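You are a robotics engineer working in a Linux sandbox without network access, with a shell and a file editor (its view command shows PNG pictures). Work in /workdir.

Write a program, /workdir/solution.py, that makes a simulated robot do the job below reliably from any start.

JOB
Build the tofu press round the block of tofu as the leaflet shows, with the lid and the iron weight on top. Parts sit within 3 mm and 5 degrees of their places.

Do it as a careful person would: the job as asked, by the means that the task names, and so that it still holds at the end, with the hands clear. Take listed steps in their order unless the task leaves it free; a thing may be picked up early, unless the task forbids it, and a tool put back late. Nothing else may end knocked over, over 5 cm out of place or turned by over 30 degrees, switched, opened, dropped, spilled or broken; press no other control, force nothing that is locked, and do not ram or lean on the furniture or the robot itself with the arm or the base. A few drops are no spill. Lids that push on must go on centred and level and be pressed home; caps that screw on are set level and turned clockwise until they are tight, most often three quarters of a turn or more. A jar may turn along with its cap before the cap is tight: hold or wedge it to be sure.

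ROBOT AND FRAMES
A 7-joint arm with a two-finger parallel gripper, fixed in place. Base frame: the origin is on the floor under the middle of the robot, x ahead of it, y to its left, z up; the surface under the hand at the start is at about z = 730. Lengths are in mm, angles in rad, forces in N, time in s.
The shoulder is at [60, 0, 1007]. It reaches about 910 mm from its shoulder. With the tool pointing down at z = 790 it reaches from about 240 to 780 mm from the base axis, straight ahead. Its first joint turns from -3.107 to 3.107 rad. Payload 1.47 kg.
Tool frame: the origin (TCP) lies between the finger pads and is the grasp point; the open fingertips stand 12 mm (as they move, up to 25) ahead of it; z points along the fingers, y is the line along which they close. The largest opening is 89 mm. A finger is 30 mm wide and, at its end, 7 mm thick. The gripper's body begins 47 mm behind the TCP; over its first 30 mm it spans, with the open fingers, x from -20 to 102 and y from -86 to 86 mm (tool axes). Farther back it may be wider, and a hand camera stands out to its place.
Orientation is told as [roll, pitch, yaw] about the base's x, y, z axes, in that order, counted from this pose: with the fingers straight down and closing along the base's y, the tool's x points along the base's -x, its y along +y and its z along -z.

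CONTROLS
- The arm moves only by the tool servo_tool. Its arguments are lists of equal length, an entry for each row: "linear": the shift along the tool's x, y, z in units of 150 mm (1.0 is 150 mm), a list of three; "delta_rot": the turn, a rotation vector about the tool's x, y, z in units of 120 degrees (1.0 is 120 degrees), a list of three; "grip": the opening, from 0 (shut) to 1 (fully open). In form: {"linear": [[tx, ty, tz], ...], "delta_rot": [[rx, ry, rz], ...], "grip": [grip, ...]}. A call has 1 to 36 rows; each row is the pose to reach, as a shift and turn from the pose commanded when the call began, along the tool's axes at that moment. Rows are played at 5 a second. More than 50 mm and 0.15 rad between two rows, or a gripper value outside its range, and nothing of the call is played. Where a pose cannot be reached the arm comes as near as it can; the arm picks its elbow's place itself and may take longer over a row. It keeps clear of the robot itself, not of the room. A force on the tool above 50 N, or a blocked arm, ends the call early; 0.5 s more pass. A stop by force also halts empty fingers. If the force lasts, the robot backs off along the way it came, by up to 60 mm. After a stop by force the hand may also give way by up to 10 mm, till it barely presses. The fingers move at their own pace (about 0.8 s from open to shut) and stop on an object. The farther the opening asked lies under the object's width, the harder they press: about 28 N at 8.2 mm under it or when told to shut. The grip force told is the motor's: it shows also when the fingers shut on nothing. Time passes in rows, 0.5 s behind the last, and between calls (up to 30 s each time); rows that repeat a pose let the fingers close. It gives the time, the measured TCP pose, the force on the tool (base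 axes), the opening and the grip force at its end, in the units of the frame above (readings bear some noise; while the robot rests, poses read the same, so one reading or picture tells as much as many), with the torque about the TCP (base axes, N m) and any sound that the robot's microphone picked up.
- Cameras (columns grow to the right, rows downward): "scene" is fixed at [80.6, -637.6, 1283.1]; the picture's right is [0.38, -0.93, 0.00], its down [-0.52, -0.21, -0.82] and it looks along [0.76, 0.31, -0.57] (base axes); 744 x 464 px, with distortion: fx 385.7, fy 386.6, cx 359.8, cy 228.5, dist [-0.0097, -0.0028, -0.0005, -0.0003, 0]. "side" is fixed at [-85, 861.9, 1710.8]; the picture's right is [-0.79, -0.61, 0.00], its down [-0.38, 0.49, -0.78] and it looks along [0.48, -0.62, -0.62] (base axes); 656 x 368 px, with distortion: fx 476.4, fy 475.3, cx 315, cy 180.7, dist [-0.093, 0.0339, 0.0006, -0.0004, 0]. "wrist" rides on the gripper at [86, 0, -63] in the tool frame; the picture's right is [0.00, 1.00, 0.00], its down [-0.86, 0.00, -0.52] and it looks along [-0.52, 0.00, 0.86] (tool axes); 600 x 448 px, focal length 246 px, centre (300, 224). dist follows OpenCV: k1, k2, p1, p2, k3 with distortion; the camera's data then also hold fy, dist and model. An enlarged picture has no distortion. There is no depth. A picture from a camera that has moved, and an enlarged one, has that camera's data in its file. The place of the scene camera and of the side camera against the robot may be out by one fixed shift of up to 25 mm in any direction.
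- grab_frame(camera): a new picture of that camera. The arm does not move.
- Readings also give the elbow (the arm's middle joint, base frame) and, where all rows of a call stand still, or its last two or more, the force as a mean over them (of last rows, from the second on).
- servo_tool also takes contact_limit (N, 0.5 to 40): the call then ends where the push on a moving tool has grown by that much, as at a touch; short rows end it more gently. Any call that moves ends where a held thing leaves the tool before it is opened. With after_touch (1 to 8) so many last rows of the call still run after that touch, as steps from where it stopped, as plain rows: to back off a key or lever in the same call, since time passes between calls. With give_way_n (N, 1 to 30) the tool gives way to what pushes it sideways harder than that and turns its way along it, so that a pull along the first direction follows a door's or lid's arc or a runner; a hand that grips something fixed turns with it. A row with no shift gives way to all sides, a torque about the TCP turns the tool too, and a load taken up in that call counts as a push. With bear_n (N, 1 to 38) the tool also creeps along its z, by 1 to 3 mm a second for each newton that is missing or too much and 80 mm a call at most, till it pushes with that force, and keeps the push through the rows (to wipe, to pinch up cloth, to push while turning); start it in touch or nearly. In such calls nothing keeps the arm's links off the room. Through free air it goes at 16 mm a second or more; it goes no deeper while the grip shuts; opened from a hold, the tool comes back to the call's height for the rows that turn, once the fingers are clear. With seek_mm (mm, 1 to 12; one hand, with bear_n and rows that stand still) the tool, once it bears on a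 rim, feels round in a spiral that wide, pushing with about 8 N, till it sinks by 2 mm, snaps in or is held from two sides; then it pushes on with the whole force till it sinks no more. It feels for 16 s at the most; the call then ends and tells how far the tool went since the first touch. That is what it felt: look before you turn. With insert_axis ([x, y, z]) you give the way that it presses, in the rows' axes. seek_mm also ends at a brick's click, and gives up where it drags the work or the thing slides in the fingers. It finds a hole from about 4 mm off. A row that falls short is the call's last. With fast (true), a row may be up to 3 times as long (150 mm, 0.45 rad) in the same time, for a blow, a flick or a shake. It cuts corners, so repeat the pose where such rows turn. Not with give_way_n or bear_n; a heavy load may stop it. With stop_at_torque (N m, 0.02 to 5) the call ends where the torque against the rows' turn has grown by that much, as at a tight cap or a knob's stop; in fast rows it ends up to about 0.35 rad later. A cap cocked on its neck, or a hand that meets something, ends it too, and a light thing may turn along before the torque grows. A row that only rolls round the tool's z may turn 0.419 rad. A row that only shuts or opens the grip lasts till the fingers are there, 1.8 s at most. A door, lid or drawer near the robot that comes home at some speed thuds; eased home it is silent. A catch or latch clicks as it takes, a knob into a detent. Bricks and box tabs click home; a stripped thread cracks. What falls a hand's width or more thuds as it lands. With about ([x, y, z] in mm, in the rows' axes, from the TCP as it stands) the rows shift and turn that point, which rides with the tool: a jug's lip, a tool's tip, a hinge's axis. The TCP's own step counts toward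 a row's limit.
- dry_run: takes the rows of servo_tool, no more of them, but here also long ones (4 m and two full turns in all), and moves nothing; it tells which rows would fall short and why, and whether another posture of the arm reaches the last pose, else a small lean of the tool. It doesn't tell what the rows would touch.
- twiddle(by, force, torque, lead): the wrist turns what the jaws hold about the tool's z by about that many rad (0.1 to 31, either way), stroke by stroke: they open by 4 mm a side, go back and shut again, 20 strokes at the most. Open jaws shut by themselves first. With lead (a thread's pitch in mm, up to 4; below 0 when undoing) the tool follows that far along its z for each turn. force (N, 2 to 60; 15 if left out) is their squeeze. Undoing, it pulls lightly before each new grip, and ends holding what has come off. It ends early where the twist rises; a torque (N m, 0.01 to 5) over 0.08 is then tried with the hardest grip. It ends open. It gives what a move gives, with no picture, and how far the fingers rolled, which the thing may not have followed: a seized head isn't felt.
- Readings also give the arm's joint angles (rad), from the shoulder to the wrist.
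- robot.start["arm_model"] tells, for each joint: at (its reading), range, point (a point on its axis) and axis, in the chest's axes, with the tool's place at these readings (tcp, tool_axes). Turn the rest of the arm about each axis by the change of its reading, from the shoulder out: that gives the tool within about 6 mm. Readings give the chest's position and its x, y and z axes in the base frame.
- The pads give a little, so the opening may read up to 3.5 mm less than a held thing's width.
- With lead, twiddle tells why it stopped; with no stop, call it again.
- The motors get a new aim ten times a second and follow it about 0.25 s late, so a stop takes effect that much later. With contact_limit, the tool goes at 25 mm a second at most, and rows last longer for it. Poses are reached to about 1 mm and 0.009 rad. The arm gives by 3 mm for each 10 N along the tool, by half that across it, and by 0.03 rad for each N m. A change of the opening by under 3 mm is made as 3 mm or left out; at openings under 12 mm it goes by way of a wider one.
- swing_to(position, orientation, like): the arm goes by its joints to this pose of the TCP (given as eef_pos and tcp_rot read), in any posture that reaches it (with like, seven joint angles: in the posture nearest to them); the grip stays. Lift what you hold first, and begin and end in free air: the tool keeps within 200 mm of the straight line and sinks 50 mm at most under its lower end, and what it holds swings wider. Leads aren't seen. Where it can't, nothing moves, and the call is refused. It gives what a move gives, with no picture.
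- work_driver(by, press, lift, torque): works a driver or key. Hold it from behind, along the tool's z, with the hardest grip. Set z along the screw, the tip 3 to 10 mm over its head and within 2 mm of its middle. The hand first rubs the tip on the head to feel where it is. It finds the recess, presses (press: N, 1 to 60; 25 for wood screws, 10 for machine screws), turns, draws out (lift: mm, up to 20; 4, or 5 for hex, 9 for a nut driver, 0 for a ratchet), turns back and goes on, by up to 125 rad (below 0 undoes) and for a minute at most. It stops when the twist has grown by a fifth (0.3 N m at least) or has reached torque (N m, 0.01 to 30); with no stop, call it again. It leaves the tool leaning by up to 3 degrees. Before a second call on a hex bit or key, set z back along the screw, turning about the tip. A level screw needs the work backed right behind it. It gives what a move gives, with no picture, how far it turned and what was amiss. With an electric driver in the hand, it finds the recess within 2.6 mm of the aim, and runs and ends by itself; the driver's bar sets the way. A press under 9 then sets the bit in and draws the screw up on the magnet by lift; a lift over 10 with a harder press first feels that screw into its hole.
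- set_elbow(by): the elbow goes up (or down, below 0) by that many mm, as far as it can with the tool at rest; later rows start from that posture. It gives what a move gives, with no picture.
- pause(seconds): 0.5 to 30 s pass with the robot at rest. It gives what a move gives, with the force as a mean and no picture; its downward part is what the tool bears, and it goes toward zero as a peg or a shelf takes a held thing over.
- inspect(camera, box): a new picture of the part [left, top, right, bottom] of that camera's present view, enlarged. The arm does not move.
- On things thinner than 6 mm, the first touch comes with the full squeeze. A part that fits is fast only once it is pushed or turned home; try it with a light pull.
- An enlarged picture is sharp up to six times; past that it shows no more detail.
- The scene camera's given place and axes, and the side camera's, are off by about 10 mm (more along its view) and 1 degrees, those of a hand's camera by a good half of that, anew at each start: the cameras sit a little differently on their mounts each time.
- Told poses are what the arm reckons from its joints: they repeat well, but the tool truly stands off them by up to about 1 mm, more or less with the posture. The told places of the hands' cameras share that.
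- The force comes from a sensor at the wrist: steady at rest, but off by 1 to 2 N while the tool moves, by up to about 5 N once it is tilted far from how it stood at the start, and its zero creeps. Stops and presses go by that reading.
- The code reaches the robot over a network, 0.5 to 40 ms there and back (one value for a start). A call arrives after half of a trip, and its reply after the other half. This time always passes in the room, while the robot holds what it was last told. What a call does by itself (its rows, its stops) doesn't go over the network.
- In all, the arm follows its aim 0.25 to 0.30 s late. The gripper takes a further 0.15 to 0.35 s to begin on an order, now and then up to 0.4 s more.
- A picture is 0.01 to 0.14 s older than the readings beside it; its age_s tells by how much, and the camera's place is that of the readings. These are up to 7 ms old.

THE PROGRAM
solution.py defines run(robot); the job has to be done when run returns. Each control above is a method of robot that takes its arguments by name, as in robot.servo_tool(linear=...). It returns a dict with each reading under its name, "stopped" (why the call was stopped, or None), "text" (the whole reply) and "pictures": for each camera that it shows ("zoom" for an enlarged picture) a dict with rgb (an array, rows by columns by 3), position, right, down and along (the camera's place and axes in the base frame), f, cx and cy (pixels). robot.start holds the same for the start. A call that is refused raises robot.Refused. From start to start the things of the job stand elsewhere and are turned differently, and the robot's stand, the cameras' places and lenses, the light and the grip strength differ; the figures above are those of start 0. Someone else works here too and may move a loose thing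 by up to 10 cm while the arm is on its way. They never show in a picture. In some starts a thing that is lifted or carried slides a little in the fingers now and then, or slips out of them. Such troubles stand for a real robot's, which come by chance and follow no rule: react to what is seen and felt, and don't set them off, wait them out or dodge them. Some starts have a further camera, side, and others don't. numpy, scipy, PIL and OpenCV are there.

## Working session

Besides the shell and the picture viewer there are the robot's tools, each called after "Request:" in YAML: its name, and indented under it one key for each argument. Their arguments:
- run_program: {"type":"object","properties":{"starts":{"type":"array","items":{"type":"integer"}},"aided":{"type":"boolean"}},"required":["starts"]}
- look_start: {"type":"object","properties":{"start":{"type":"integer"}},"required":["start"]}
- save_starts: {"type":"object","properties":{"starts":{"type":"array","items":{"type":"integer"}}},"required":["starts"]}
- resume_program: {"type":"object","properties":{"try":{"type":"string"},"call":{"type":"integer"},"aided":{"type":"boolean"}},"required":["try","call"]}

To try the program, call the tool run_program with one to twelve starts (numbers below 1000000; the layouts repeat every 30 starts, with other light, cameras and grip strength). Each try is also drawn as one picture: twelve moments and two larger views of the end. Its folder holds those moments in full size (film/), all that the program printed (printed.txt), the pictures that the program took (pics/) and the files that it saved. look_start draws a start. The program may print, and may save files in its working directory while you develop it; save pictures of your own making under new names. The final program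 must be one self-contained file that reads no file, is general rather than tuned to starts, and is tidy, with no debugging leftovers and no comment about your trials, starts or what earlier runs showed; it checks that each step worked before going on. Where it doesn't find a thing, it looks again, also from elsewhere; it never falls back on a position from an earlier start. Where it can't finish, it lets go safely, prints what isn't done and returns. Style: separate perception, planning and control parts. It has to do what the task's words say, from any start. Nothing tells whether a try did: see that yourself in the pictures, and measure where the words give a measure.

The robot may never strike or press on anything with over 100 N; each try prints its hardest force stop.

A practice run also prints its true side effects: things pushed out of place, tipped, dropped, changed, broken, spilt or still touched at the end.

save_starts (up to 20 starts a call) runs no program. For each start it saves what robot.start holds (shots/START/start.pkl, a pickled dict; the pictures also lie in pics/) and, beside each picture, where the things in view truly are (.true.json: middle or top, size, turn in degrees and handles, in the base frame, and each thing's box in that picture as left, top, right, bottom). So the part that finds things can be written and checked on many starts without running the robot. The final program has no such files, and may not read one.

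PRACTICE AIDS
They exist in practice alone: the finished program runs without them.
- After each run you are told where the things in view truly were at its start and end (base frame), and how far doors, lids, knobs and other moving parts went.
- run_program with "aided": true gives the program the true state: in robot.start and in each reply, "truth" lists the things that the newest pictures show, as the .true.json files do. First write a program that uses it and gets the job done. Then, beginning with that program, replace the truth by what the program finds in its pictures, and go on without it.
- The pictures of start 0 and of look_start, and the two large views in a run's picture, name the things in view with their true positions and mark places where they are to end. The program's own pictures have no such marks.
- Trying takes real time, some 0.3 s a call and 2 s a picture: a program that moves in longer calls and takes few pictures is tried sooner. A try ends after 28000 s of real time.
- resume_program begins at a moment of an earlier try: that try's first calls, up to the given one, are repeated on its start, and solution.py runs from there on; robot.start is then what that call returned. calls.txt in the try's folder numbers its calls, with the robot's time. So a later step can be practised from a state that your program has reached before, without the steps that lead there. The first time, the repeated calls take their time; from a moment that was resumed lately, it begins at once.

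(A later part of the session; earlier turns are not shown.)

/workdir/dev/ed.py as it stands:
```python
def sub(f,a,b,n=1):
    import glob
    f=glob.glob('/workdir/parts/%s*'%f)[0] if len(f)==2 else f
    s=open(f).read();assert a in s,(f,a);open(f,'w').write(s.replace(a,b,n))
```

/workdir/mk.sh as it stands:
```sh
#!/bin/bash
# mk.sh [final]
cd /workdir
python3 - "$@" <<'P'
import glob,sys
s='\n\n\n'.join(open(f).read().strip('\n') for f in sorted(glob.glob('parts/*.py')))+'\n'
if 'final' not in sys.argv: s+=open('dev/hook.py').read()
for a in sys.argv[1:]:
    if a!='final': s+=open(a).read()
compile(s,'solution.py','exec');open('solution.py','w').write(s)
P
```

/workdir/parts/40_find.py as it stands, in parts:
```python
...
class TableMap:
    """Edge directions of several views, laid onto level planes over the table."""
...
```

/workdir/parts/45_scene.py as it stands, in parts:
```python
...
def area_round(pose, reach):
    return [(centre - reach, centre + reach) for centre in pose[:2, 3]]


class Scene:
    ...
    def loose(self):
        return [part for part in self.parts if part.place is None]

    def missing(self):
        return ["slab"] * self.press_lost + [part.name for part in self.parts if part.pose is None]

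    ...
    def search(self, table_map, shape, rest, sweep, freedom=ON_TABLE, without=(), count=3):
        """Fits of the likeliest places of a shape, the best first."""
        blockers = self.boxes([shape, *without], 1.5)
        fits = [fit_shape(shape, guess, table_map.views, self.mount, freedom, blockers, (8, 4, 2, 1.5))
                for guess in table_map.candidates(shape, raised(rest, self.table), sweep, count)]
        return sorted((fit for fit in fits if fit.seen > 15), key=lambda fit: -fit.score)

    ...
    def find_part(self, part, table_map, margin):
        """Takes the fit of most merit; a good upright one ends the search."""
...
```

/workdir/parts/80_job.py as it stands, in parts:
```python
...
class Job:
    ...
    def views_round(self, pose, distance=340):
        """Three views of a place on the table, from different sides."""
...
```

```bash
cd /workdir; export PYTHONPATH=$PYTHONPATH:/workdir:/workdir/dev; python3 - <<'P'
from ed import sub
sub('45','''        self.pose = None
        self.place = None
''','''        self.pose = self.hunch = None
        self.place = None
''')
sub('45','''        """Takes the fit of most merit; a good upright one ends the search."""''','''        """Takes the fit of most merit; a good upright one ends the search. A weak one is kept as a hunch."""''')
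sub('45','''        merit, pose = ranking[0]
''','''        merit, pose = ranking[0]
        part.hunch = pose if merit > 0.3 else None
''')
sub('80','''        """Surveys the table anew for as long as something has no known place. Views just taken are used too."""''','''        """Surveys the table anew, and looks closer at hunches, for as long as something has no known place."""''')
sub('80','''                views = ()
        if scene.missing():''','''                views = ()
            for part in scene.loose():
                if part.pose is None and part.hunch is not None:
                    scene.find_part(part, TableMap(self.views_round(part.hunch), scene.mount, area_round(part.hunch, 120)), 0.0)
        if scene.missing():''')
P
sed -n '/def merit/,/def fits_of/p' parts/45_scene.py; cat dev/mkres.py dev/cont.py | head -80; grep -n SNAP runs/060_start126/log.txt
```

```text
    def merit(self, part, fit, views):
        """The score of a fit; less if the colour is wrong, and none if it is mostly hidden or inside another thing."""
        shape, others = part.shape, self.boxes([part])
        points = np.vstack([face_points(shape, fit.pose), middle_of(shape, fit.pose)])
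        tint = median_at(points[:-1], views, self.mount, [tints(view, self.grey) for view in views], others)
        solids = self.boxes([part, self.lid]) if shape is RING else others
        sunk = depth_inside(points, solids) > 2.5 or shape.corners(fit.pose)[:, 2].min() < self.table - 6
        doubles = [box for other in self.parts if other is not part and other.pose is not None and other.shape in BOARDS
                   for box in other.shape.boxes(other.pose, 2.0)]
        doubled = doubles and sum(depth_inside(point, doubles) > 0 for point in core_points(shape, fit.pose)) >= 3
        in_view = sum(Edges(view, self.mount, shape, fit.pose, ()).weight.sum() for view in views)
        if sunk or doubled or tint is None or fit.seen < max(15, 0.25 * in_view):
            return 0.0
        return fit.score - 0.28 * (not looks_right(shape, tint))

    def fits_of(self, part, table_map):
"""mkres.py RUN:SNAP ... : writes dev/res_state.py with the scenes as they were at those calls, and resumed_job()"""
import pickle,sys,re
SS=[]
for a in sys.argv[1:]:
    run,snap,*call=a.split(':');S=dict(pickle.load(open(f'/workdir/runs/{run}/snaps.pkl','rb')))[int(snap)]
    for l in open(f'/workdir/runs/{run}/log.txt'):
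        m=re.match(r'\s+#(\d+) .* pos \[([^\]]*)\]',l)
        if m and int(m[1])<=int((call or [snap])[0]): S['pos']=[float(x) for x in m[2].split()]
    S['here']=bool(call);SS.append(S)
open('/workdir/dev/res_state.py','w').write('\nSTATES=%r\n'%SS+'''
def resumed_job(robot):
    A=lambda a:None if a is None else np.array(a)
    start=dict(robot.pause(seconds=.5));S=min(STATES,key=lambda S:np.linalg.norm(np.subtract(S['pos'],start['eef_pos'])))
    start['pictures']=robot.grab_frame(camera='wrist')['pictures'];start['arm_model']=S['model'];start['chest position']=S['chest']
    rec=Rec(robot);rec.start=start;rec.width=start['width'];job=Job(rec);sc=job.scene
    sc.mount,sc.slab,sc.table,sc.rack,sc.leaflet,sc.grey=A(S['mount']),A(S['slab']),S['table'],A(S['rack']),A(S['leaflet']),A(S['grey'])
    sc.spots=[(r,A(p)) for r,p in S['spots']]
    for p,(pose,k) in zip(sc.parts,S['parts']): p.pose=A(pose);p.place=None if k is None else p.places[k]
    job.surveyed=True;job.here=S['here'];job.arm.opening=S['opening']
    return job
def dump():
    open('log.txt','w').write('\\n'.join(_LOG));pickle.dump(dict(pics=_PICS,fits=_FITS),open('log.pkl','wb'));pickle.dump(_SNAPS,open('snaps.pkl','wb'))
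''')

def run(robot):
    job=resumed_job(robot)
    try:
        job.part=job.scene.loose()[0];p=job.part.pose;job.part.pose=None;job.take_stock(job.arm.pose if job.here else p)
        job.build();print('Done')
    except (Stuck,Trouble) as e: job.give_up();print('Not done',e)
    except Exception: L(traceback.format_exc());print(traceback.format_exc()[-600:])
    finally: dump()
66:SNAP 36
104:SNAP 67
144:SNAP 103
190:SNAP 140
349:SNAP 165
402:SNAP 191
454:SNAP 220
```

```bash
cd /workdir; export PYTHONPATH=$PYTHONPATH:/workdir:/workdir/dev; sed -n '218,224p;314,320p' runs/061_start126/calls.txt | cut -c1-160; python3 dev/mkres.py 061_start126:72:97; ./mk.sh dev/res_state.py dev/cont.py
```

```text
218 374.9 s servo_tool
219 376.2 s pause
220 376.2 s grab_frame
221 377.2 s pause
222 377.3 s grab_frame
223 383.5 s servo_tool
224 384.8 s pause
314 600.2 s servo_tool
315 601.9 s swing_to
316 604.5 s servo_tool
317 605.7 s pause
318 607.3 s servo_tool
319 610.0 s servo_tool
320 614.9 s servo_tool
```

Request:
resume_program:
  try: "061_start126"
  call: 319
  aided: true

```text
start 126: the program ran to its end; ended at 1369 s after 390 calls; force stops 1, the hardest at 83 N; side effects: none; picture: runs/064_start126/film.png
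truly, at the start (base frame, mm): grooved stone slab middle [513.0, -2.0, 743.0], turned 2.0 degrees; firm tofu block middle [498.0, -279.0, 760.0], turned -70.0 degrees; long mould board middle [690.0, 224.0, 777.0], turned -91.0 degrees; short mould board middle [586.0, 227.0, 773.0], turned -91.0 degrees; long mould board middle [742.0, 223.0, 777.0], turned -91.0 degrees; short mould board middle [638.0, 226.0, 773.0], turned -91.0 degrees; pressing lid middle [732.0, -29.0, 765.0], turned 87.0 degrees; iron ring weight middle [742.0, -256.0, 745.0], turned -83.0 degrees; board holder middle [664.0, 225.0, 740.0], turned -91.0 degrees
truly, at the end (base frame, mm): grooved stone slab middle [513.0, -2.0, 743.0], turned 2.0 degrees; firm tofu block middle [513.0, -2.0, 780.0], turned 2.0 degrees; long mould board middle [512.0, 34.0, 787.0], turned -178.0 degrees; short mould board middle [575.0, 0.0, 791.0], turned 92.0 degrees; long mould board middle [515.0, -39.0, 787.0], turned -178.0 degrees; short mould board middle [451.0, -5.0, 791.0], turned -88.0 degrees; pressing lid middle [513.0, -3.0, 839.0], turned -179.0 degrees; iron ring weight middle [513.0, -3.0, 831.0], turned -146.0 degrees; board holder middle [664.0, 225.0, 740.0], turned -91.0 degrees; blue tofu plate middle [596.0, -279.0, 734.0], turned -117.0 degrees; leaflet middle [921.0, -48.0, 863.0], turned -83.0 degrees
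Trying again: the long board slipped out of the fingers.
Trying again: the long board slipped out of the fingers.
Trying again: the long board slipped out of the fingers.
Trying again: the lid slipped out of the fingers.
Done
```

```bash
cd /workdir; grep -n -i "force on the tool\b.*above\|blocked\|too high\|exceed" runs/064_start126/log.txt | cut -c1-400 | head; grep -n "stopped" runs/064_start126/log.txt | grep -v "changed by as much" | cut -c1-330; grep -n "^>\|^!" runs/064_start126/log.txt | cut -c1-150 | head -80
```

```text
44:   #27 servo rows 10  t673.6 pos [332.8 343.3 851.9] F [ 0.1 -0.2  0.3] w 0.0 gf 23.2 stopped in row 8: the held thing left the tool; the commanded pose is now the measured one  err (-19.07 -0.70 17.60 | 0.04 0.30 0.18)
97:   #57 servo rows 10  t745.9 pos [322.3 336.5 837.1] F [ 0.1 -0.3  0. ] w 0.0 gf 22.3 stopped in row 7: the held thing left the tool; the commanded pose is now the measured one  err (-29.05 0.63 28.66 | -0.03 0.09 0.08)
154:   #90 servo rows 19 {'contact_limit': 10.0} t825.1 pos [312.4 335.5 958.7] F [ 0.  -0.4  0. ] w 0.0 gf 23.2 stopped in row 7: the held thing left the tool; the commanded pose is now the measured one ['heard: thud'] err (-100.41 -0.01 100.67 | -0.00 -0.11 0.06)
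459:   #296 servo rows 10  t1216.9 pos [731.3 -28.4 873.1] F [-0.3 -0.1  0.1] w 0.0 gf 20.4 stopped in row 8: the held thing left the tool; the commanded pose is now the measured one  err (-0.38 -0.30 31.41 | 0.03 -0.01 -0.14)
1:> take_stock long board
2:> views_round long board
32:> take long board rest w17.6 grasp (-76.20 25.48 -13.93 | -35.18 -35.18 -84.92)(0.00 0.00 0.00 | 0.00 0.00 0.00) spare 89 [411.16 343.00 734.51] ya
45:> recover long board
46:> draw_back long board
49:> take_stock long board
50:> views_round long board
85:> take long board rest w17.6 grasp (-76.20 25.48 -13.93 | -35.18 -35.18 -84.92)(0.00 0.00 0.00 | 0.00 0.00 0.00) spare 63 [399.32 328.51 734.85] ya
98:> recover long board
99:> draw_back long board
102:> take_stock long board
103:> views_round long board
137:> take long board rest w17.6 grasp (-76.20 25.48 -13.93 | -35.18 -35.18 -84.92)(0.00 0.00 0.00 | 0.00 0.00 0.00) spare 47 [389.79 323.44 734.81] y
152:> set_down long board
153:> unfold long board
155:! Trouble in unfold the long board slipped out of the fingers
156:! Trouble in set_down the long board slipped out of the fingers
157:> recover long board
158:> draw_back long board
161:> take_stock long board
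162:> views_round long board
184:> survey long board
207:> views_round long board
267:> take long board rest w17.6 grasp (76.20 24.76 -12.81 | -31.30 -31.30 -85.99)(0.00 0.00 0.00 | 0.00 0.00 0.00) spare 41 [254.57 222.57 736.08] ya
282:> set_down long board
283:> unfold long board
306:> take long board insert w9.0 grasp (-20.00 0.00 9.32 | 0.00 0.00 0.00)(0.00 0.00 0.00 | 0.00 0.00 0.00) spare 216 [390.00 350.00 807.38] yaw -60.
319:> insert long board
335:> seat long board
346:> check long board
356:> take short board insert w9.0 grasp (0.00 0.00 9.32 | 0.00 0.00 0.00)(0.00 0.00 0.00 | 0.00 0.00 0.00) spare 148 [586.19 227.58 806.00] yaw -91.3
369:> insert short board
382:> seat short board
393:> check short board
403:> take short board insert w9.0 grasp (0.00 0.00 9.32 | 0.00 0.00 0.00)(0.00 0.00 0.00 | 0.00 0.00 0.00) spare 101 [638.31 226.44 806.10] yaw -91.2
416:> insert short board
428:> seat short board
439:> check short board
450:> take lid insert w18.0 grasp (0.00 0.00 45.00 | 0.00 0.00 105.00)(0.00 0.00 0.00 | 0.00 0.00 0.00) spare 51 [733.21 -27.33 741.12] yaw 86.98 tilt
460:> recover lid
461:> draw_back lid
464:> take_stock lid
465:> views_round lid
497:> take lid insert w18.0 grasp (0.00 0.00 45.00 | 0.00 0.00 75.00)(0.00 0.00 0.00 | 0.00 0.00 0.00) spare 46 [738.09 -28.26 741.40] yaw 91.35 tilt 
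510:> insert lid
524:> seat lid
531:> check lid
540:> take ring weight insert w56.0 grasp (-0.52 0.30 -0.37 | -6.54 1.75 149.88)(0.00 0.00 0.00 | 0.00 0.00 0.00) spare 17 [743.06 -256.98 755.58] yaw
552:> insert ring weight
567:> seat ring weight
574:> check ring weight
581:> inspect_press ring weight
582:> views_round ring weight
```

```bash
cd /workdir; sed -n '3,48p;85,101p;137,160p' runs/064_start126/log.txt | grep -v "fit.* search\|astray" | cut -c1-260; awk '$1>=310 && $1<=330' runs/064_start126/calls.txt; cat runs/064_start126/printed.txt | tail
```

```text
   #1 servo rows 4  t612.8 pos [352.5 317.4 949.9] F [-0.1 -0.5  0.2] w 14.1 gf 0.0   err (-0.12 -0.17 0.03 | -0.00 -0.00 -0.00)
   #2 servo rows 20  t617.4 pos [ 362.7  310.  1033. ] F [ 0.  -0.4  0.3] w 14.1 gf 0.1   err (0.33 -0.34 -0.20 | 0.30 -0.26 -0.07)
   TRUTH long mould board [405.0, 381.0, 734.0] 9.0 tilt 90
   TRUTH short mould board [638.0, 226.0, 773.0] -91.0 tilt 0
   #5 servo rows 15  t622.3 pos [ 362.3  325.1 1032.4] F [-0.3 -0.7  0. ] w 14.1 gf 0.0   err (-0.30 0.91 0.24 | 0.26 -0.01 -0.02)
   #8 servo rows 15  t627.1 pos [ 346.6  327.4 1033.1] F [-0.1 -0.5  0.1] w 14.1 gf 0.0   err (-0.59 -0.43 -0.53 | 0.02 0.00 0.00)
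  fit0 track short board sc 0.68 n 199 [586.74 227.63 805.35] yaw -91.54 tilt 0.43 d (0.07 0.65 -0.95 | 0.04 -0.40 -0.25) 
  fit1 track short board sc 0.68 n 200 [586.48 227.67 805.75] yaw -91.38 tilt 0.07 d (0.03 0.39 -0.56 | -0.03 -0.07 -0.08) 
  fit2 track long board sc 0.13 n 162 [518.17 -44.48 818.94] yaw -2.31 tilt 5.70 d (3.27 -6.58 -6.29 | 4.27 3.80 -4.41) 
  fit3 track long board sc 0.10 n 163 [515.88 -37.27 827.21] yaw -4.17 tilt 0.02 d (1.23 0.70 1.97 | -0.00 -0.02 -6.13) 
  fit58 track long board sc 0.73 n 548 [411.17 342.98 734.47] yaw 9.48 tilt 89.23 d (-1.17 2.81 -0.86 | -2.77 -0.36 -2.99) 
  fit59 track long board sc 0.51 n 506 [398.11 419.98 732.27] yaw 9.45 tilt 94.34 d (-1.03 2.12 0.83 | -6.35 0.31 2.52) 
  fit60 track long board sc 0.73 n 548 [411.17 342.98 734.48] yaw 9.47 tilt 89.30 d (0.26 -3.71 0.04 | 3.65 0.04 -0.49) 
  fit61 track long board sc 0.25 n 244 [332.09 592.66 727.33] yaw -0.62 tilt 152.41 d (8.73 -21.48 16.84 | -11.36 7.71 5.76) 
  fit62 track long board sc 0.23 n 325 [330.94 620.58 802.11] yaw -0.89 tilt 21.50 d (-2.57 27.93 -16.08 | -5.24 -8.72 -5.86) 
  fit63 track long board sc 0.74 n 548 [411.16 343.00 734.51] yaw 9.47 tilt 89.25 d (0.01 -0.13 -0.01 | 0.11 0.01 -0.06) 
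  fit64 fit_seated long board sc 0.66 n 198 [512.12 35.74 823.64] yaw -177.53 tilt 0.99 d (0.26 -0.72 0.15 | 0.71 0.56 0.50) 
  HOME forget_knocked long board True (0.36 0.25 -1.57 | -0.81 -0.55 0.50)
SNAP 10
   #11 servo rows 27  t641.0 pos [470.7 128.2 964.8] F [-0.2 -0.5  0.5] w 14.1 gf 0.0   err (0.32 0.46 -0.11 | 0.02 0.03 -0.17)
   #12 servo rows 9  t643.3 pos [510.5  64.3 942.4] F [-0.6 -0.7  0.4] w 14.1 gf 0.1   err (0.42 0.06 0.51 | -0.08 0.07 -0.01)
  fit65 track_press press sc 0.84 n 333 [513.22 -1.62 755.31] yaw 1.95 tilt 0.03 d (-0.21 -0.06 0.08 | 0.00 0.04 -0.02) true [513.0, -2.0, 743.0] 2.0 top 756.0
  fit66 track_slab slab sc 0.92 n 77 [513.15 -1.66 755.32] yaw 1.99 tilt 0.01 d (-0.07 -0.04 0.00 | -0.01 -0.00 0.04) true [513.0, -2.0, 743.0] 2.0 top 756.0
  fit67 tofu_miss tofu sc 0.96 n 76 [513.22 -1.89 802.12] yaw -178.23 tilt 0.02 d (0.03 0.09 -1.19 | -0.00 0.06 -0.03) true [513.0, -2.0, 780.0] 2.0 top 804.0
  TOFU [ 0.07 -0.25  0.  ] [0. 0.]
> take long board rest w17.6 grasp (-76.20 25.48 -13.93 | -35.18 -35.18 -84.92)(0.00 0.00 0.00 | 0.00 0.00 0.00) spare 89 [411.16 343.00 734.51] yaw 9.47 tilt 89.25
   #15 servo rows 27  t659.7 pos [375.5 228.5 863.2] F [ 0.2 -0.4  0.4] w 19.8 gf 0.0   err (0.61 -0.10 0.01 | 0.16 0.07 0.01)
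   #16 servo rows 6  t661.5 pos [346.  262.5 845.9] F [-0.1 -0.1  0.3] w 19.8 gf 0.1   err (0.31 -1.24 0.81 | -0.01 0.04 -0.02)
  fit68 track long board sc 0.78 n 219 [411.21 343.59 732.40] yaw 9.37 tilt 89.86 d (0.15 -2.10 -0.61 | 0.61 -0.10 0.47) 
   #19 servo rows 5  t664.4 pos [339.4 310.2 792.8] F [ 0.2 -0.5  0.3] w 19.8 gf 0.0   err (-0.36 0.72 0.22 | -0.04 -0.32 0.03)
  fit69 track long board sc 0.94 n 155 [411.26 343.27 732.35] yaw 9.45 tilt 90.08 d (0.00 -0.05 0.33 | 0.22 0.08 -0.16) 
  fit70 track long board sc 0.89 n 364 [411.32 343.25 732.53] yaw 9.51 tilt 90.12 d (0.05 0.18 0.03 | 0.04 0.06 -0.11) 
   #22 servo rows 4  t667.1 pos [335.9 332.  771.6] F [ 0.2 -0.5  0.2] w 19.8 gf 0.1   err (0.45 0.47 -0.37 | -0.11 -0.19 0.06)
  fit71 track long board sc 0.95 n 148 [411.33 343.02 732.13] yaw 9.44 tilt 90.08 d (-0.03 -0.39 0.23 | -0.04 -0.07 0.17) 
  fit72 track long board sc 0.89 n 512 [411.30 343.16 732.55] yaw 9.48 tilt 90.07 d (-0.00 0.41 -0.15 | -0.01 0.04 -0.20) 
   #25 servo rows 6 {'contact_limit': 3.0} t670.2 pos [333.4 344.2 758.5] F [0.1 0.  0.8] w 19.8 gf 0.1   err (-0.12 0.02 -0.32 | -0.11 -0.13 0.02)
   #26 servo rows 2  t671.6 pos [333.7 344.  758.5] F [ 0.  -0.5  0.5] w 17.6 gf 27.7   err (-0.27 0.28 -0.41 | 0.00 0.42 0.22)
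   #27 servo rows 10  t673.6 pos [332.8 343.3 851.9] F [ 0.1 -0.2  0.3] w 0.0 gf 23.2 stopped in row 8: the held thing left the tool; the commanded pose is now the measured one  err (-19.07 -0.70 17.60 | 0.04 0.30 0.18)
> recover long board
> draw_back long board
   #29 servo rows 2  t676.2 pos [332.9 343.2 851.8] F [ 0.1 -0.2  0.3] w 19.8 gf 0.1   err (-0.15 0.08 -0.01 | 0.00 -0.06 0.00)
   #30 servo rows 11 {'contact_limit': 10.0} t679.0 pos [337.3 314.9 880. ] F [-0.2 -0.4  0.2] w 19.8 gf 0.1   err (-0.23 -0.28 -0.20 | 0.00 0.11 -0.00)
> take long board rest w17.6 grasp (-76.20 25.48 -13.93 | -35.18 -35.18 -84.92)(0.00 0.00 0.00 | 0.00 0.00 0.00) spare 63 [399.32 328.51 734.85] yaw 4.56 tilt 89.32
   #45 servo rows 27  t730.9 pos [355.2 226.7 942.8] F [ 0.1 -0.6  0.1] w 19.8 gf 0.0   err (0.42 -0.63 0.48 | -0.00 -0.17 0.10)
   #46 servo rows 11  t733.7 pos [329.  253.5 847.3] F [-0.2 -0.3  0.1] w 19.8 gf 0.0   err (0.59 -0.25 -0.19 | 0.14 -0.01 -0.25)
  fit144 track long board sc 0.77 n 219 [399.25 329.39 732.41] yaw 4.54 tilt 89.77 d (0.02 -2.42 -0.92 | 0.45 -0.02 0.75) 
   #49 servo rows 5  t736.6 pos [324.6 302.5 792.9] F [ 0.1 -0.5  0. ] w 19.8 gf 0.0   err (-0.06 0.41 0.15 | 0.17 -0.17 -0.03)
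  fit145 track long board sc 0.94 n 155 [399.42 328.81 732.30] yaw 4.70 tilt 90.11 d (0.12 -0.11 0.59 | 0.34 0.16 -0.25) 
  fit146 track long board sc 0.85 n 363 [399.33 328.88 732.78] yaw 4.72 tilt 90.00 d (-0.08 0.48 -0.08 | -0.11 0.02 -0.14) 
   #52 servo rows 4  t739.3 pos [323.6 324.1 771.8] F [ 0.1 -0.5  0.1] w 19.8 gf 0.0   err (0.42 0.71 -0.39 | -0.01 0.07 0.11)
  fit147 track long board sc 0.93 n 148 [399.32 328.69 732.20] yaw 4.72 tilt 90.08 d (-0.03 -0.58 0.19 | 0.09 -0.01 0.20) 
  fit148 track long board sc 0.86 n 511 [399.31 328.81 732.74] yaw 4.71 tilt 89.95 d (0.01 0.53 -0.12 | -0.13 -0.01 -0.22) 
   #55 servo rows 6 {'contact_limit': 3.0} t742.5 pos [321.5 336.8 758.7] F [ 0.  -0.5  0.2] w 19.8 gf 0.0   err (0.22 -0.30 -0.07 | 0.07 0.12 0.00)
   #56 servo rows 2  t744.0 pos [321.6 336.7 758.8] F [-0.1 -0.6  0.1] w 17.6 gf 29.0   err (0.16 -0.13 -0.20 | 0.05 0.09 0.00)
   #57 servo rows 10  t745.9 pos [322.3 336.5 837.1] F [ 0.1 -0.3  0. ] w 0.0 gf 22.3 stopped in row 7: the held thing left the tool; the commanded pose is now the measured one  err (-29.05 0.63 28.66 | -0.03 0.09 0.08)
> recover long board
> draw_back long board
   #59 servo rows 2  t748.4 pos [322.2 336.7 837.1] F [ 0.  -0.4  0. ] w 19.8 gf 0.2   err (0.15 -0.08 0.15 | 0.08 -0.00 -0.08)
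   #60 servo rows 10 {'contact_limit': 10.0} t751.0 pos [324.6 308.1 864.9] F [-0.1 -0.6  0. ] w 19.8 gf 0.0   err (-0.44 -0.08 0.19 | 0.08 -0.00 -0.08)
> take long board rest w17.6 grasp (-76.20 25.48 -13.93 | -35.18 -35.18 -84.92)(0.00 0.00 0.00 | 0.00 0.00 0.00) spare 47 [389.79 323.44 734.81] yaw 2.01 tilt 89.21
   #75 servo rows 31  t804.4 pos [338.6 230.  982.5] F [ 0.  -0.7  0.2] w 19.8 gf 0.0   err (0.09 -0.01 0.16 | -0.05 0.04 0.02)
   #76 servo rows 11  t807.2 pos [316.1 251.4 846.2] F [ 0.3 -0.5  0.3] w 19.8 gf 0.1   err (-0.29 0.23 0.01 | -0.07 0.01 -0.02)
  fit220 track long board sc 0.78 n 219 [389.49 324.09 732.26] yaw 2.01 tilt 89.89 d (-0.26 -2.55 -0.69 | 0.69 -0.00 0.41) 
   #79 servo rows 5  t810.3 pos [313.9 300.5 792.6] F [-0.1 -0.5  0.2] w 19.8 gf 0.1   err (-0.04 0.57 0.36 | -0.22 -0.04 -0.22)
  fit221 track long board sc 0.94 n 155 [389.64 323.97 732.31] yaw 2.08 tilt 90.01 d (0.14 0.05 0.12 | 0.12 0.06 -0.13) 
  fit222 track long board sc 0.86 n 364 [389.57 323.92 732.32] yaw 2.09 tilt 90.05 d (-0.06 0.01 0.05 | 0.05 0.01 -0.00) 
   #82 servo rows 4  t813.0 pos [313.2 322.6 770.1] F [ 0.  -0.5  0.2] w 19.8 gf 0.1   err (-0.20 0.37 0.35 | -0.20 0.19 -0.13)
  fit223 track long board sc 0.93 n 148 [390.07 323.72 731.90] yaw 2.08 tilt 90.13 d (0.48 -0.42 0.22 | 0.07 -0.00 -0.02) 
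  fit224 track long board sc 0.86 n 512 [389.66 323.82 732.35] yaw 2.08 tilt 90.04 d (-0.41 0.45 -0.11 | -0.09 -0.00 -0.04) 
   #85 servo rows 6 {'contact_limit': 3.0} t816.1 pos [312.5 335.  758.5] F [-0.2 -1.   1.3] w 19.8 gf 0.1   err (0.30 0.03 -0.55 | 0.07 -0.08 0.14)
   #86 servo rows 2  t817.5 pos [312.7 334.9 758.5] F [ 0.1 -0.7  3.1] w 17.6 gf 28.0   err (0.15 0.22 -0.48 | -0.02 0.05 0.07)
   #87 servo rows 10  t820.1 pos [312.3 335.7 877.8] F [-0.1 -0.3 -0.3] w 17.6 gf 28.2   err (0.47 -0.15 0.34 | 0.03 -0.06 0.19)
   TRUTH long mould board [388.0, 363.0, 853.0] 2.0 tilt 90
  fit225 track_held long board sc 0.91 n 115 [312.54 346.03 865.88] yaw -87.97 tilt 0.44 d (-0.35 -0.30 -0.38 | 0.43 -0.17 0.00) 
> set_down long board
> unfold long board
   #90 servo rows 19 {'contact_limit': 10.0} t825.1 pos [312.4 335.5 958.7] F [ 0.  -0.4  0. ] w 0.0 gf 23.2 stopped in row 7: the held thing left the tool; the commanded pose is now the measured one ['heard: thud'] err (-100.41 -0.01 100.67 | -0.00 -0.11 0.06
! Trouble in unfold the long board slipped out of the fingers
! Trouble in set_down the long board slipped out of the fingers
> recover long board
> draw_back long board
   #92 servo rows 2  t827.9 pos [312.5 335.5 958.7] F [ 0.1 -0.6  0.1] w 19.8 gf 0.1   err (-0.00 0.10 -0.00 | -0.00 0.00 0.00)
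   #93 servo rows 11 {'contact_limit': 10.0} t830.7 pos [313.7 307.  986.9] F [ 0.  -0.6  0. ] w 19.8 gf 0.0   err (-0.31 0.29 -0.11 | -0.00 0.00 0.00)
310 586.6 s servo_tool
311 589.2 s servo_tool
312 590.5 s pause
313 590.5 s inspect
314 600.1 s servo_tool
315 601.8 s swing_to
316 604.8 s servo_tool
317 606.0 s pause
318 607.6 s servo_tool
319 610.4 s servo_tool
320 611.4 s pause
321 611.4 s grab_frame
322 612.8 s servo_tool
323 617.4 s servo_tool
324 618.6 s pause
325 618.7 s grab_frame
326 622.3 s servo_tool
327 623.5 s pause
328 623.5 s grab_frame
329 627.1 s servo_tool
330 628.4 s pause
Trying again: the long board slipped out of the fingers.
Trying again: the long board slipped out of the fingers.
Trying again: the long board slipped out of the fingers.
Trying again: the lid slipped out of the fingers.
Done
```

View /workdir/runs/064_start126/film.png

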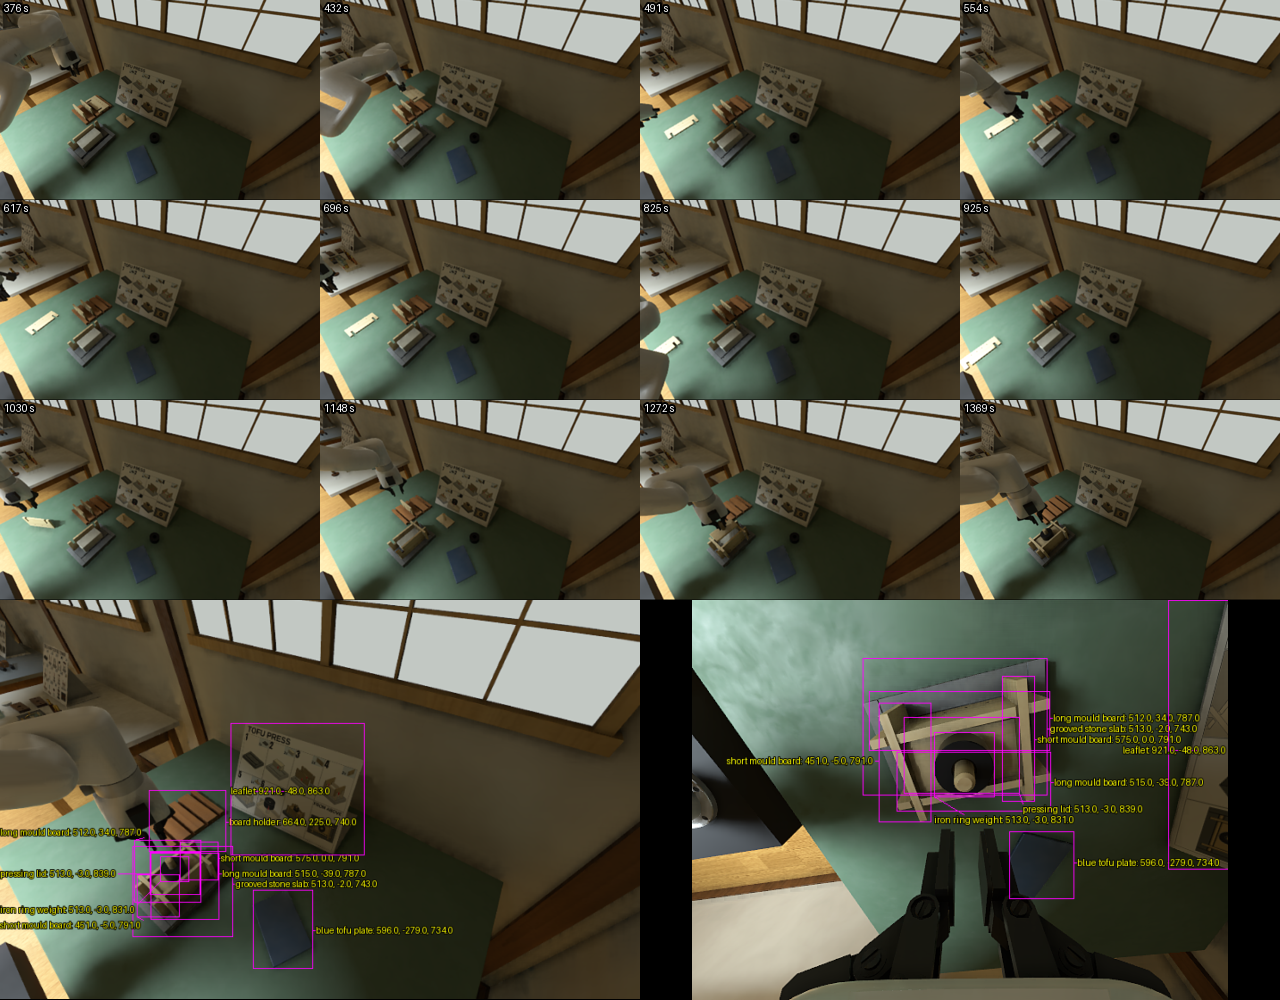

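```bash
cd /workdir; cat parts/70_arm.py parts/50_kin.py; grep -n "stopped" runs/060_start126/log.txt runs/061_start126/log.txt | grep -v "changed by as much" | cut -c1-300; cat runs/064_start126/calls.txt | grep -i "force\|stop" | head
```

```text
# =============================================================================
# Control: the arm, the gripper and the hand camera
# =============================================================================

MAX_ROWS = 36
FELL_SHORT = "it fell short"


class Trouble(Exception):
    """A step did not work out."""


class Stuck(Exception):
    """The job cannot be finished."""


def short_steps(poses):
    """The poses after the first, with more put in where a row would be too long."""
    for a, b in zip(poses, poses[1:]):
        count = int(max(np.divide(gap(a, b), (48, 0.145)))) + 1
        yield from (a @ twist(untwist(inverse(a) @ b) * (i + 1) / count) for i in range(count))


class Arm:
    def __init__(self, robot):
        self.robot = robot
        self.kinematics = Kinematics(robot.start)
        self.reading = robot.start
        self.opening = FULL_OPENING
        self.offsets = []
        self.pictured, self.still = None, True
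        self.first_view = self.note(View(robot.start["pictures"]["wrist"], self.width))
        self.aim = self.pose

    @property
    def width(self):
        return self.reading["width"]

    @property
    def force(self):
        return np.array(self.reading["ft_force"])

    @property
    def twisted(self):
        """Whether the upper arm or the forearm has rolled far, or the wrist bends back: joints may then come to their ends."""
        _, _, upper_roll, _, fore_roll, wrist, _ = self.reading["joint angles"]
        return abs(upper_roll) > 1.3 or abs(fore_roll) > 1.5 or wrist < 0.2

    @property
    def pose(self):
        """The tool's pose, on the scale of the hand camera's told places, which are the finer ones."""
        if self.pictured is not None:
            return self.pictured
        offset, pose = np.mean(self.offsets[-12:], axis=0), self.told_pose()
        return rigid(rotation(offset[3:]) @ pose[:3, :3], pose[:3, 3] + offset[:3])

    def told_pose(self):
        turned = Rotation.from_euler("xyz", self.reading["tcp_rot"]).as_matrix()
        return rigid(turned @ TOOL_DOWN, self.reading["eef_pos"])

    def note(self, view):
        if self.pictured is None:
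            told = self.told_pose()
            self.offsets.append(np.r_[(view.tool - told)[:3, 3], rotvec(view.tool[:3, :3] @ told[:3, :3].T)])
        self.pictured = view.tool
        return view

    def take(self, reading, aim):
        """Keeps track of the commanded pose, from which the rows of the next call count."""
        self.reading, self.pictured, self.still = reading, None, False
        distance, angle = gap(aim, self.pose)
        if reading["stopped"] or distance > 3.5 or angle > 0.02:
            self.aim = self.pose
        elif gap(aim, self.aim)[0] > 10:
            self.aim = aim @ twist(0.25 * untwist(inverse(aim) @ self.pose))
        else:
            self.aim = aim
        return reading["stopped"]

    def settle(self):
        """Lets the arm come to rest; the force is then a mean."""
        if not self.still:
            self.reading, self.still = self.robot.pause(seconds=0.7), True

    def picture(self, box=None):
        self.settle()
        if box is None:
            picture = self.robot.grab_frame(camera="wrist")["pictures"]["wrist"]
        else:
            picture = self.robot.inspect(camera="wrist", box=[int(b) for b in box])["pictures"]["zoom"]
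        return self.note(View(picture, self.width))

    def close_up(self, points, mount, margin=12.0):
        """An enlarged picture of these points, and of a margin (mm) round them."""
        self.settle()
        lens = self.first_view
        pixels, depth = lens.project(mount, carry(lens.tool @ inverse(self.pose), points))
        rim = (margin * lens.f / np.maximum(depth, 30))[:, None]
        low = np.clip((pixels - rim).min(0), 0, lens.size - 80)
        high = np.clip((pixels + rim).max(0), low + 75, lens.size)
        return self.picture(np.r_[low, high])

    def play(self, poses, **options):
        """Plays one call of rows. Returns why it was stopped, or None."""
        steps = np.array([untwist(inverse(self.aim) @ pose) for pose in poses])
        try:
            reading = self.robot.servo_tool(
                linear=(steps[:, :3] / 150).tolist(), delta_rot=(steps[:, 3:] / deg(120)).tolist(),
                grip=[float(np.clip(self.opening / FULL_OPENING, 0, 1))] * len(poses), **options)
        except self.robot.Refused as refusal:
            raise Trouble(f"a move was refused ({refusal})") from refusal
        return self.take(reading, poses[-1])

    def follow(self, poses, **options):
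        """Plays a path in as few calls as the limits of a call allow. Returns why it did not get there, or None."""
        poses = list(short_steps([self.aim, *poses]))
        while poses:
            count = 1
            while count < min(len(poses), MAX_ROWS) and gap(self.aim, poses[count])[1] < 2.8:
                count += 1
            stopped = self.play(poses[:count], **options)
            if stopped:
                return stopped
            if np.any(np.greater(gap(self.pose, poses[count - 1]), (25, 0.15))):
                return FELL_SHORT
            poses = poses[count:]
        return None

    def lower(self, top, depth, limit, step=0.8):
        """Goes to a pose close by, then slowly straight down until a touch."""
        count = int(np.clip(depth / step, 3, MAX_ROWS - 1))
        return self.play([raised(top, -depth * i / count) for i in range(count + 1)], contact_limit=limit)

    def rub(self, shifts, force):
        """Moves sideways while bearing down with a force."""
        rows = [shift(*offset) @ self.aim for offset in shifts]
        stopped = self.play(rows, bear_n=force, insert_axis=(-self.aim[2, :3]).tolist())
        self.aim = self.pose
        return stopped

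    def wiggle(self, radius, force):
        """Bears down lightly and circles, so that a part that has caught on a rim finds its way in."""
        radii = np.interp(np.arange(24), (0, 8, 17, 22), (0.3, radius, radius, 0))
        return self.rub([rotation(Z * i * np.pi / 4) @ X * r for i, r in enumerate(radii)], force)

    def swing(self, target):
        """Goes by the joints into the plain posture. Returns whether it got there."""
        angles = Rotation.from_matrix(target[:3, :3] @ TOOL_DOWN).as_euler("xyz")
        try:
            reading = self.robot.swing_to(position=target[:3, 3].tolist(), orientation=angles.tolist(),
                                          like=self.kinematics.posture(target))
        except self.robot.Refused:
            return False
        return not self.take(reading, target)

    def grip(self, opening):
        self.opening = opening
        return self.play([self.aim] * 2)

    def let_go(self, opening):
        """Takes the push off before opening, so that the fingers do not spring forward."""
        self.play([raised(self.pose, 0.5)] * 2)
        return self.grip(opening)

# =============================================================================
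# Planning: reach, paths and view points
# =============================================================================

MAX_WRIST_TURN = 2.7
MAX_TOOL_TILT = deg(63)


class Kinematics:
    """What the arm can reach with its elbow up, from the arm model of the start."""

    def __init__(self, start):
        model = start["arm_model"]
        points, axes = np.array(model["point"]), np.array(model["axis"])
        self.shoulder = points[1] + start["chest position"]
        self.upper = np.linalg.norm(points[3] - points[1])
        self.fore = np.linalg.norm(points[5] - points[3])
        to_tcp = np.array(model["tcp"]) - points[5]
        self.hand = to_tcp @ axes[6]
        self.offset = np.linalg.norm(to_tcp - self.hand * axes[6])

    def wrist(self, tool):
        """The wrist's centre from the shoulder, and the outward direction across the tool."""
        flange = tool[:3, 3] - self.hand * tool[:3, 2] - self.shoulder
        outward = unit(flange - (flange @ tool[:3, 2]) * tool[:3, 2])
        return flange - self.offset * outward, outward

    def margins(self, tool):
        """By how much the wrist could go farther out, and come nearer to the robot's body."""
        centre = self.wrist(tool)[0]
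        stretch = np.linalg.norm(centre)
        from_column = np.hypot(np.hypot(*(centre + self.shoulder)[:2]), max(centre[2], 0))
        return self.upper + self.fore - stretch, min(stretch - 180.0, from_column - 240.0)

    def spare_reach(self, tool):
        return min(self.margins(tool))

    def wrist_turn(self, tool):
        """The last joint's angle: 0 with the hand camera on the far side."""
        outward = self.wrist(tool)[1]
        return np.arctan2(np.cross(outward, tool[:3, 0]) @ tool[:3, 2], outward @ tool[:3, 0])

    def reaches(self, tool, margin=4.0):
        return self.spare_reach(tool) >= margin and abs(self.wrist_turn(tool)) <= MAX_WRIST_TURN

    def posture(self, tool):
        """Rough joint angles of the plain, elbow-up posture."""
        centre = self.wrist(tool)[0]
        return [float(np.arctan2(centre[1], centre[0])), 0.0, 0.0, 1.8, 0.0, 1.4, float(self.wrist_turn(tool))]

    def path(self, start, end, step=30.0, held=np.eye(4)):
        """Poses from start to end, turning the way round that the last joint allows.

        The frame `held`, fixed to the tool, goes straight and only turns about
        the vertical, apart from the difference between its two tilts.
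        """
        a, b = start @ held, end @ held
        relative = Rotation.from_matrix(b[:3, :3] @ a[:3, :3].T)
        quaternion = relative.as_quat()
        yaw = wrap(2 * np.arctan2(quaternion[2], quaternion[3]))
        lean = rotvec(rotation(-Z * yaw) @ relative.as_matrix())
        azimuth = wrap(np.arctan2(end[1, 3], end[0, 3]) - np.arctan2(start[1, 3], start[0, 3]))
        wanted = azimuth - (self.wrist_turn(end) - self.wrist_turn(start))
        if abs(wanted - yaw) > np.pi + 0.5:
            yaw += 2 * np.pi * np.sign(wanted - yaw)
        angle = np.hypot(yaw, np.linalg.norm(lean))
        travel = np.linalg.norm(b[:3, 3] - a[:3, 3]) + angle * np.linalg.norm(held[:3, 3])
        count = int(max(travel / step, angle / 0.11)) + 3
        shares = np.cumsum(np.minimum(np.minimum(np.arange(count), np.arange(count)[::-1]) + 1.0, 2.0))
        back = inverse(held)
        return [rigid(rotation(Z * yaw * s) @ rotation(lean * s) @ a[:3, :3], a[:3, 3] + s * (b - a)[:3, 3]) @ back
                for s in shares / shares[-1]]


def leans_toward_wall(tool):
    """Whether the wrist would stand out toward the wall at the table's right end, or the shelf on it."""
    x, y, _ = backed(tool, 350)[:3, 3]
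    return y < min(tool[1, 3] - 30, RIGHT_LIMIT - 80 * (x > 250))


def tool_pose(place, yaw, pitch=0.0):
    """Fingers down, turned by yaw; a positive pitch swings the camera's view toward straight down."""
    return rigid(rotation(Z * yaw) @ TOOL_DOWN @ rotation(Y * pitch), place)


def view_pose(point, yaw, pitch, distance, off_axis=0.25):
    """The tool pose that shows a point in the part of the picture that the fingers leave free."""
    pose = tool_pose(NONE, yaw, pitch)
    seen = carry(NOMINAL_MOUNT, distance * np.array([0, -np.sin(off_axis), np.cos(off_axis)]))
    pose[:3, 3] = point - pose[:3, :3] @ seen
    return pose

runs/060_start126/log.txt:205:   #152 servo rows 10  t249.0 pos [741.2 203.7 896.4] F [ 0.1 -0.5  0.1] w 0.0 gf 22.0 stopped in row 7: the held thing left the tool; the commanded pose is now the measured one  err (0.75 -7.41 39.88 | 0.11 -0.04 -0.09)
runs/060_start126/log.txt:365:   #178 servo rows 10  t300.9 pos [740.8 203.1 884.8] F [ 0.  -0.3  0.5] w 0.0 gf 22.3 stopped in row 6: the held thing left the tool; the commanded pose is now the measured one  err (2.16 -7.01 51.16 | 0.11 -0.06 0.04)
runs/060_start126/log.txt:420:   #207 servo rows 9  t355.1 pos [683.5 301.2 860.4] F [-0.4 -0.4  0.1] w 0.0 gf 22.8 stopped in row 8: the held thing left the tool; the commanded pose is now the measured one  err (-1.90 -0.74 15.30 | 0.10 0.06 -0.07)
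runs/061_start126/log.txt:94:   #60 servo rows 19 {'contact_limit': 10.0} t518.0 pos [ 311.9  326.9 1100.9] F [ 0.1 -0.3  0.1] w 0.0 gf 22.0 stopped in row 19: the held thing left the tool; the commanded pose is now the measured one ['heard: thud'] err (0.21 -1.00 -0.59 | -0.11 0.15 -0.26)
runs/061_start126/log.txt:149:   #94 servo rows 12  t604.5 pos [335.1 304.7 920.5] F [-0.4 -0.6  0.7] w 0.0 gf 22.3 stopped in row 10: the held thing left the tool; the commanded pose is now the measured one ['heard: thud'] err (-22.01 -8.45 -31.55 | 1.53 8.37 1.36)
```

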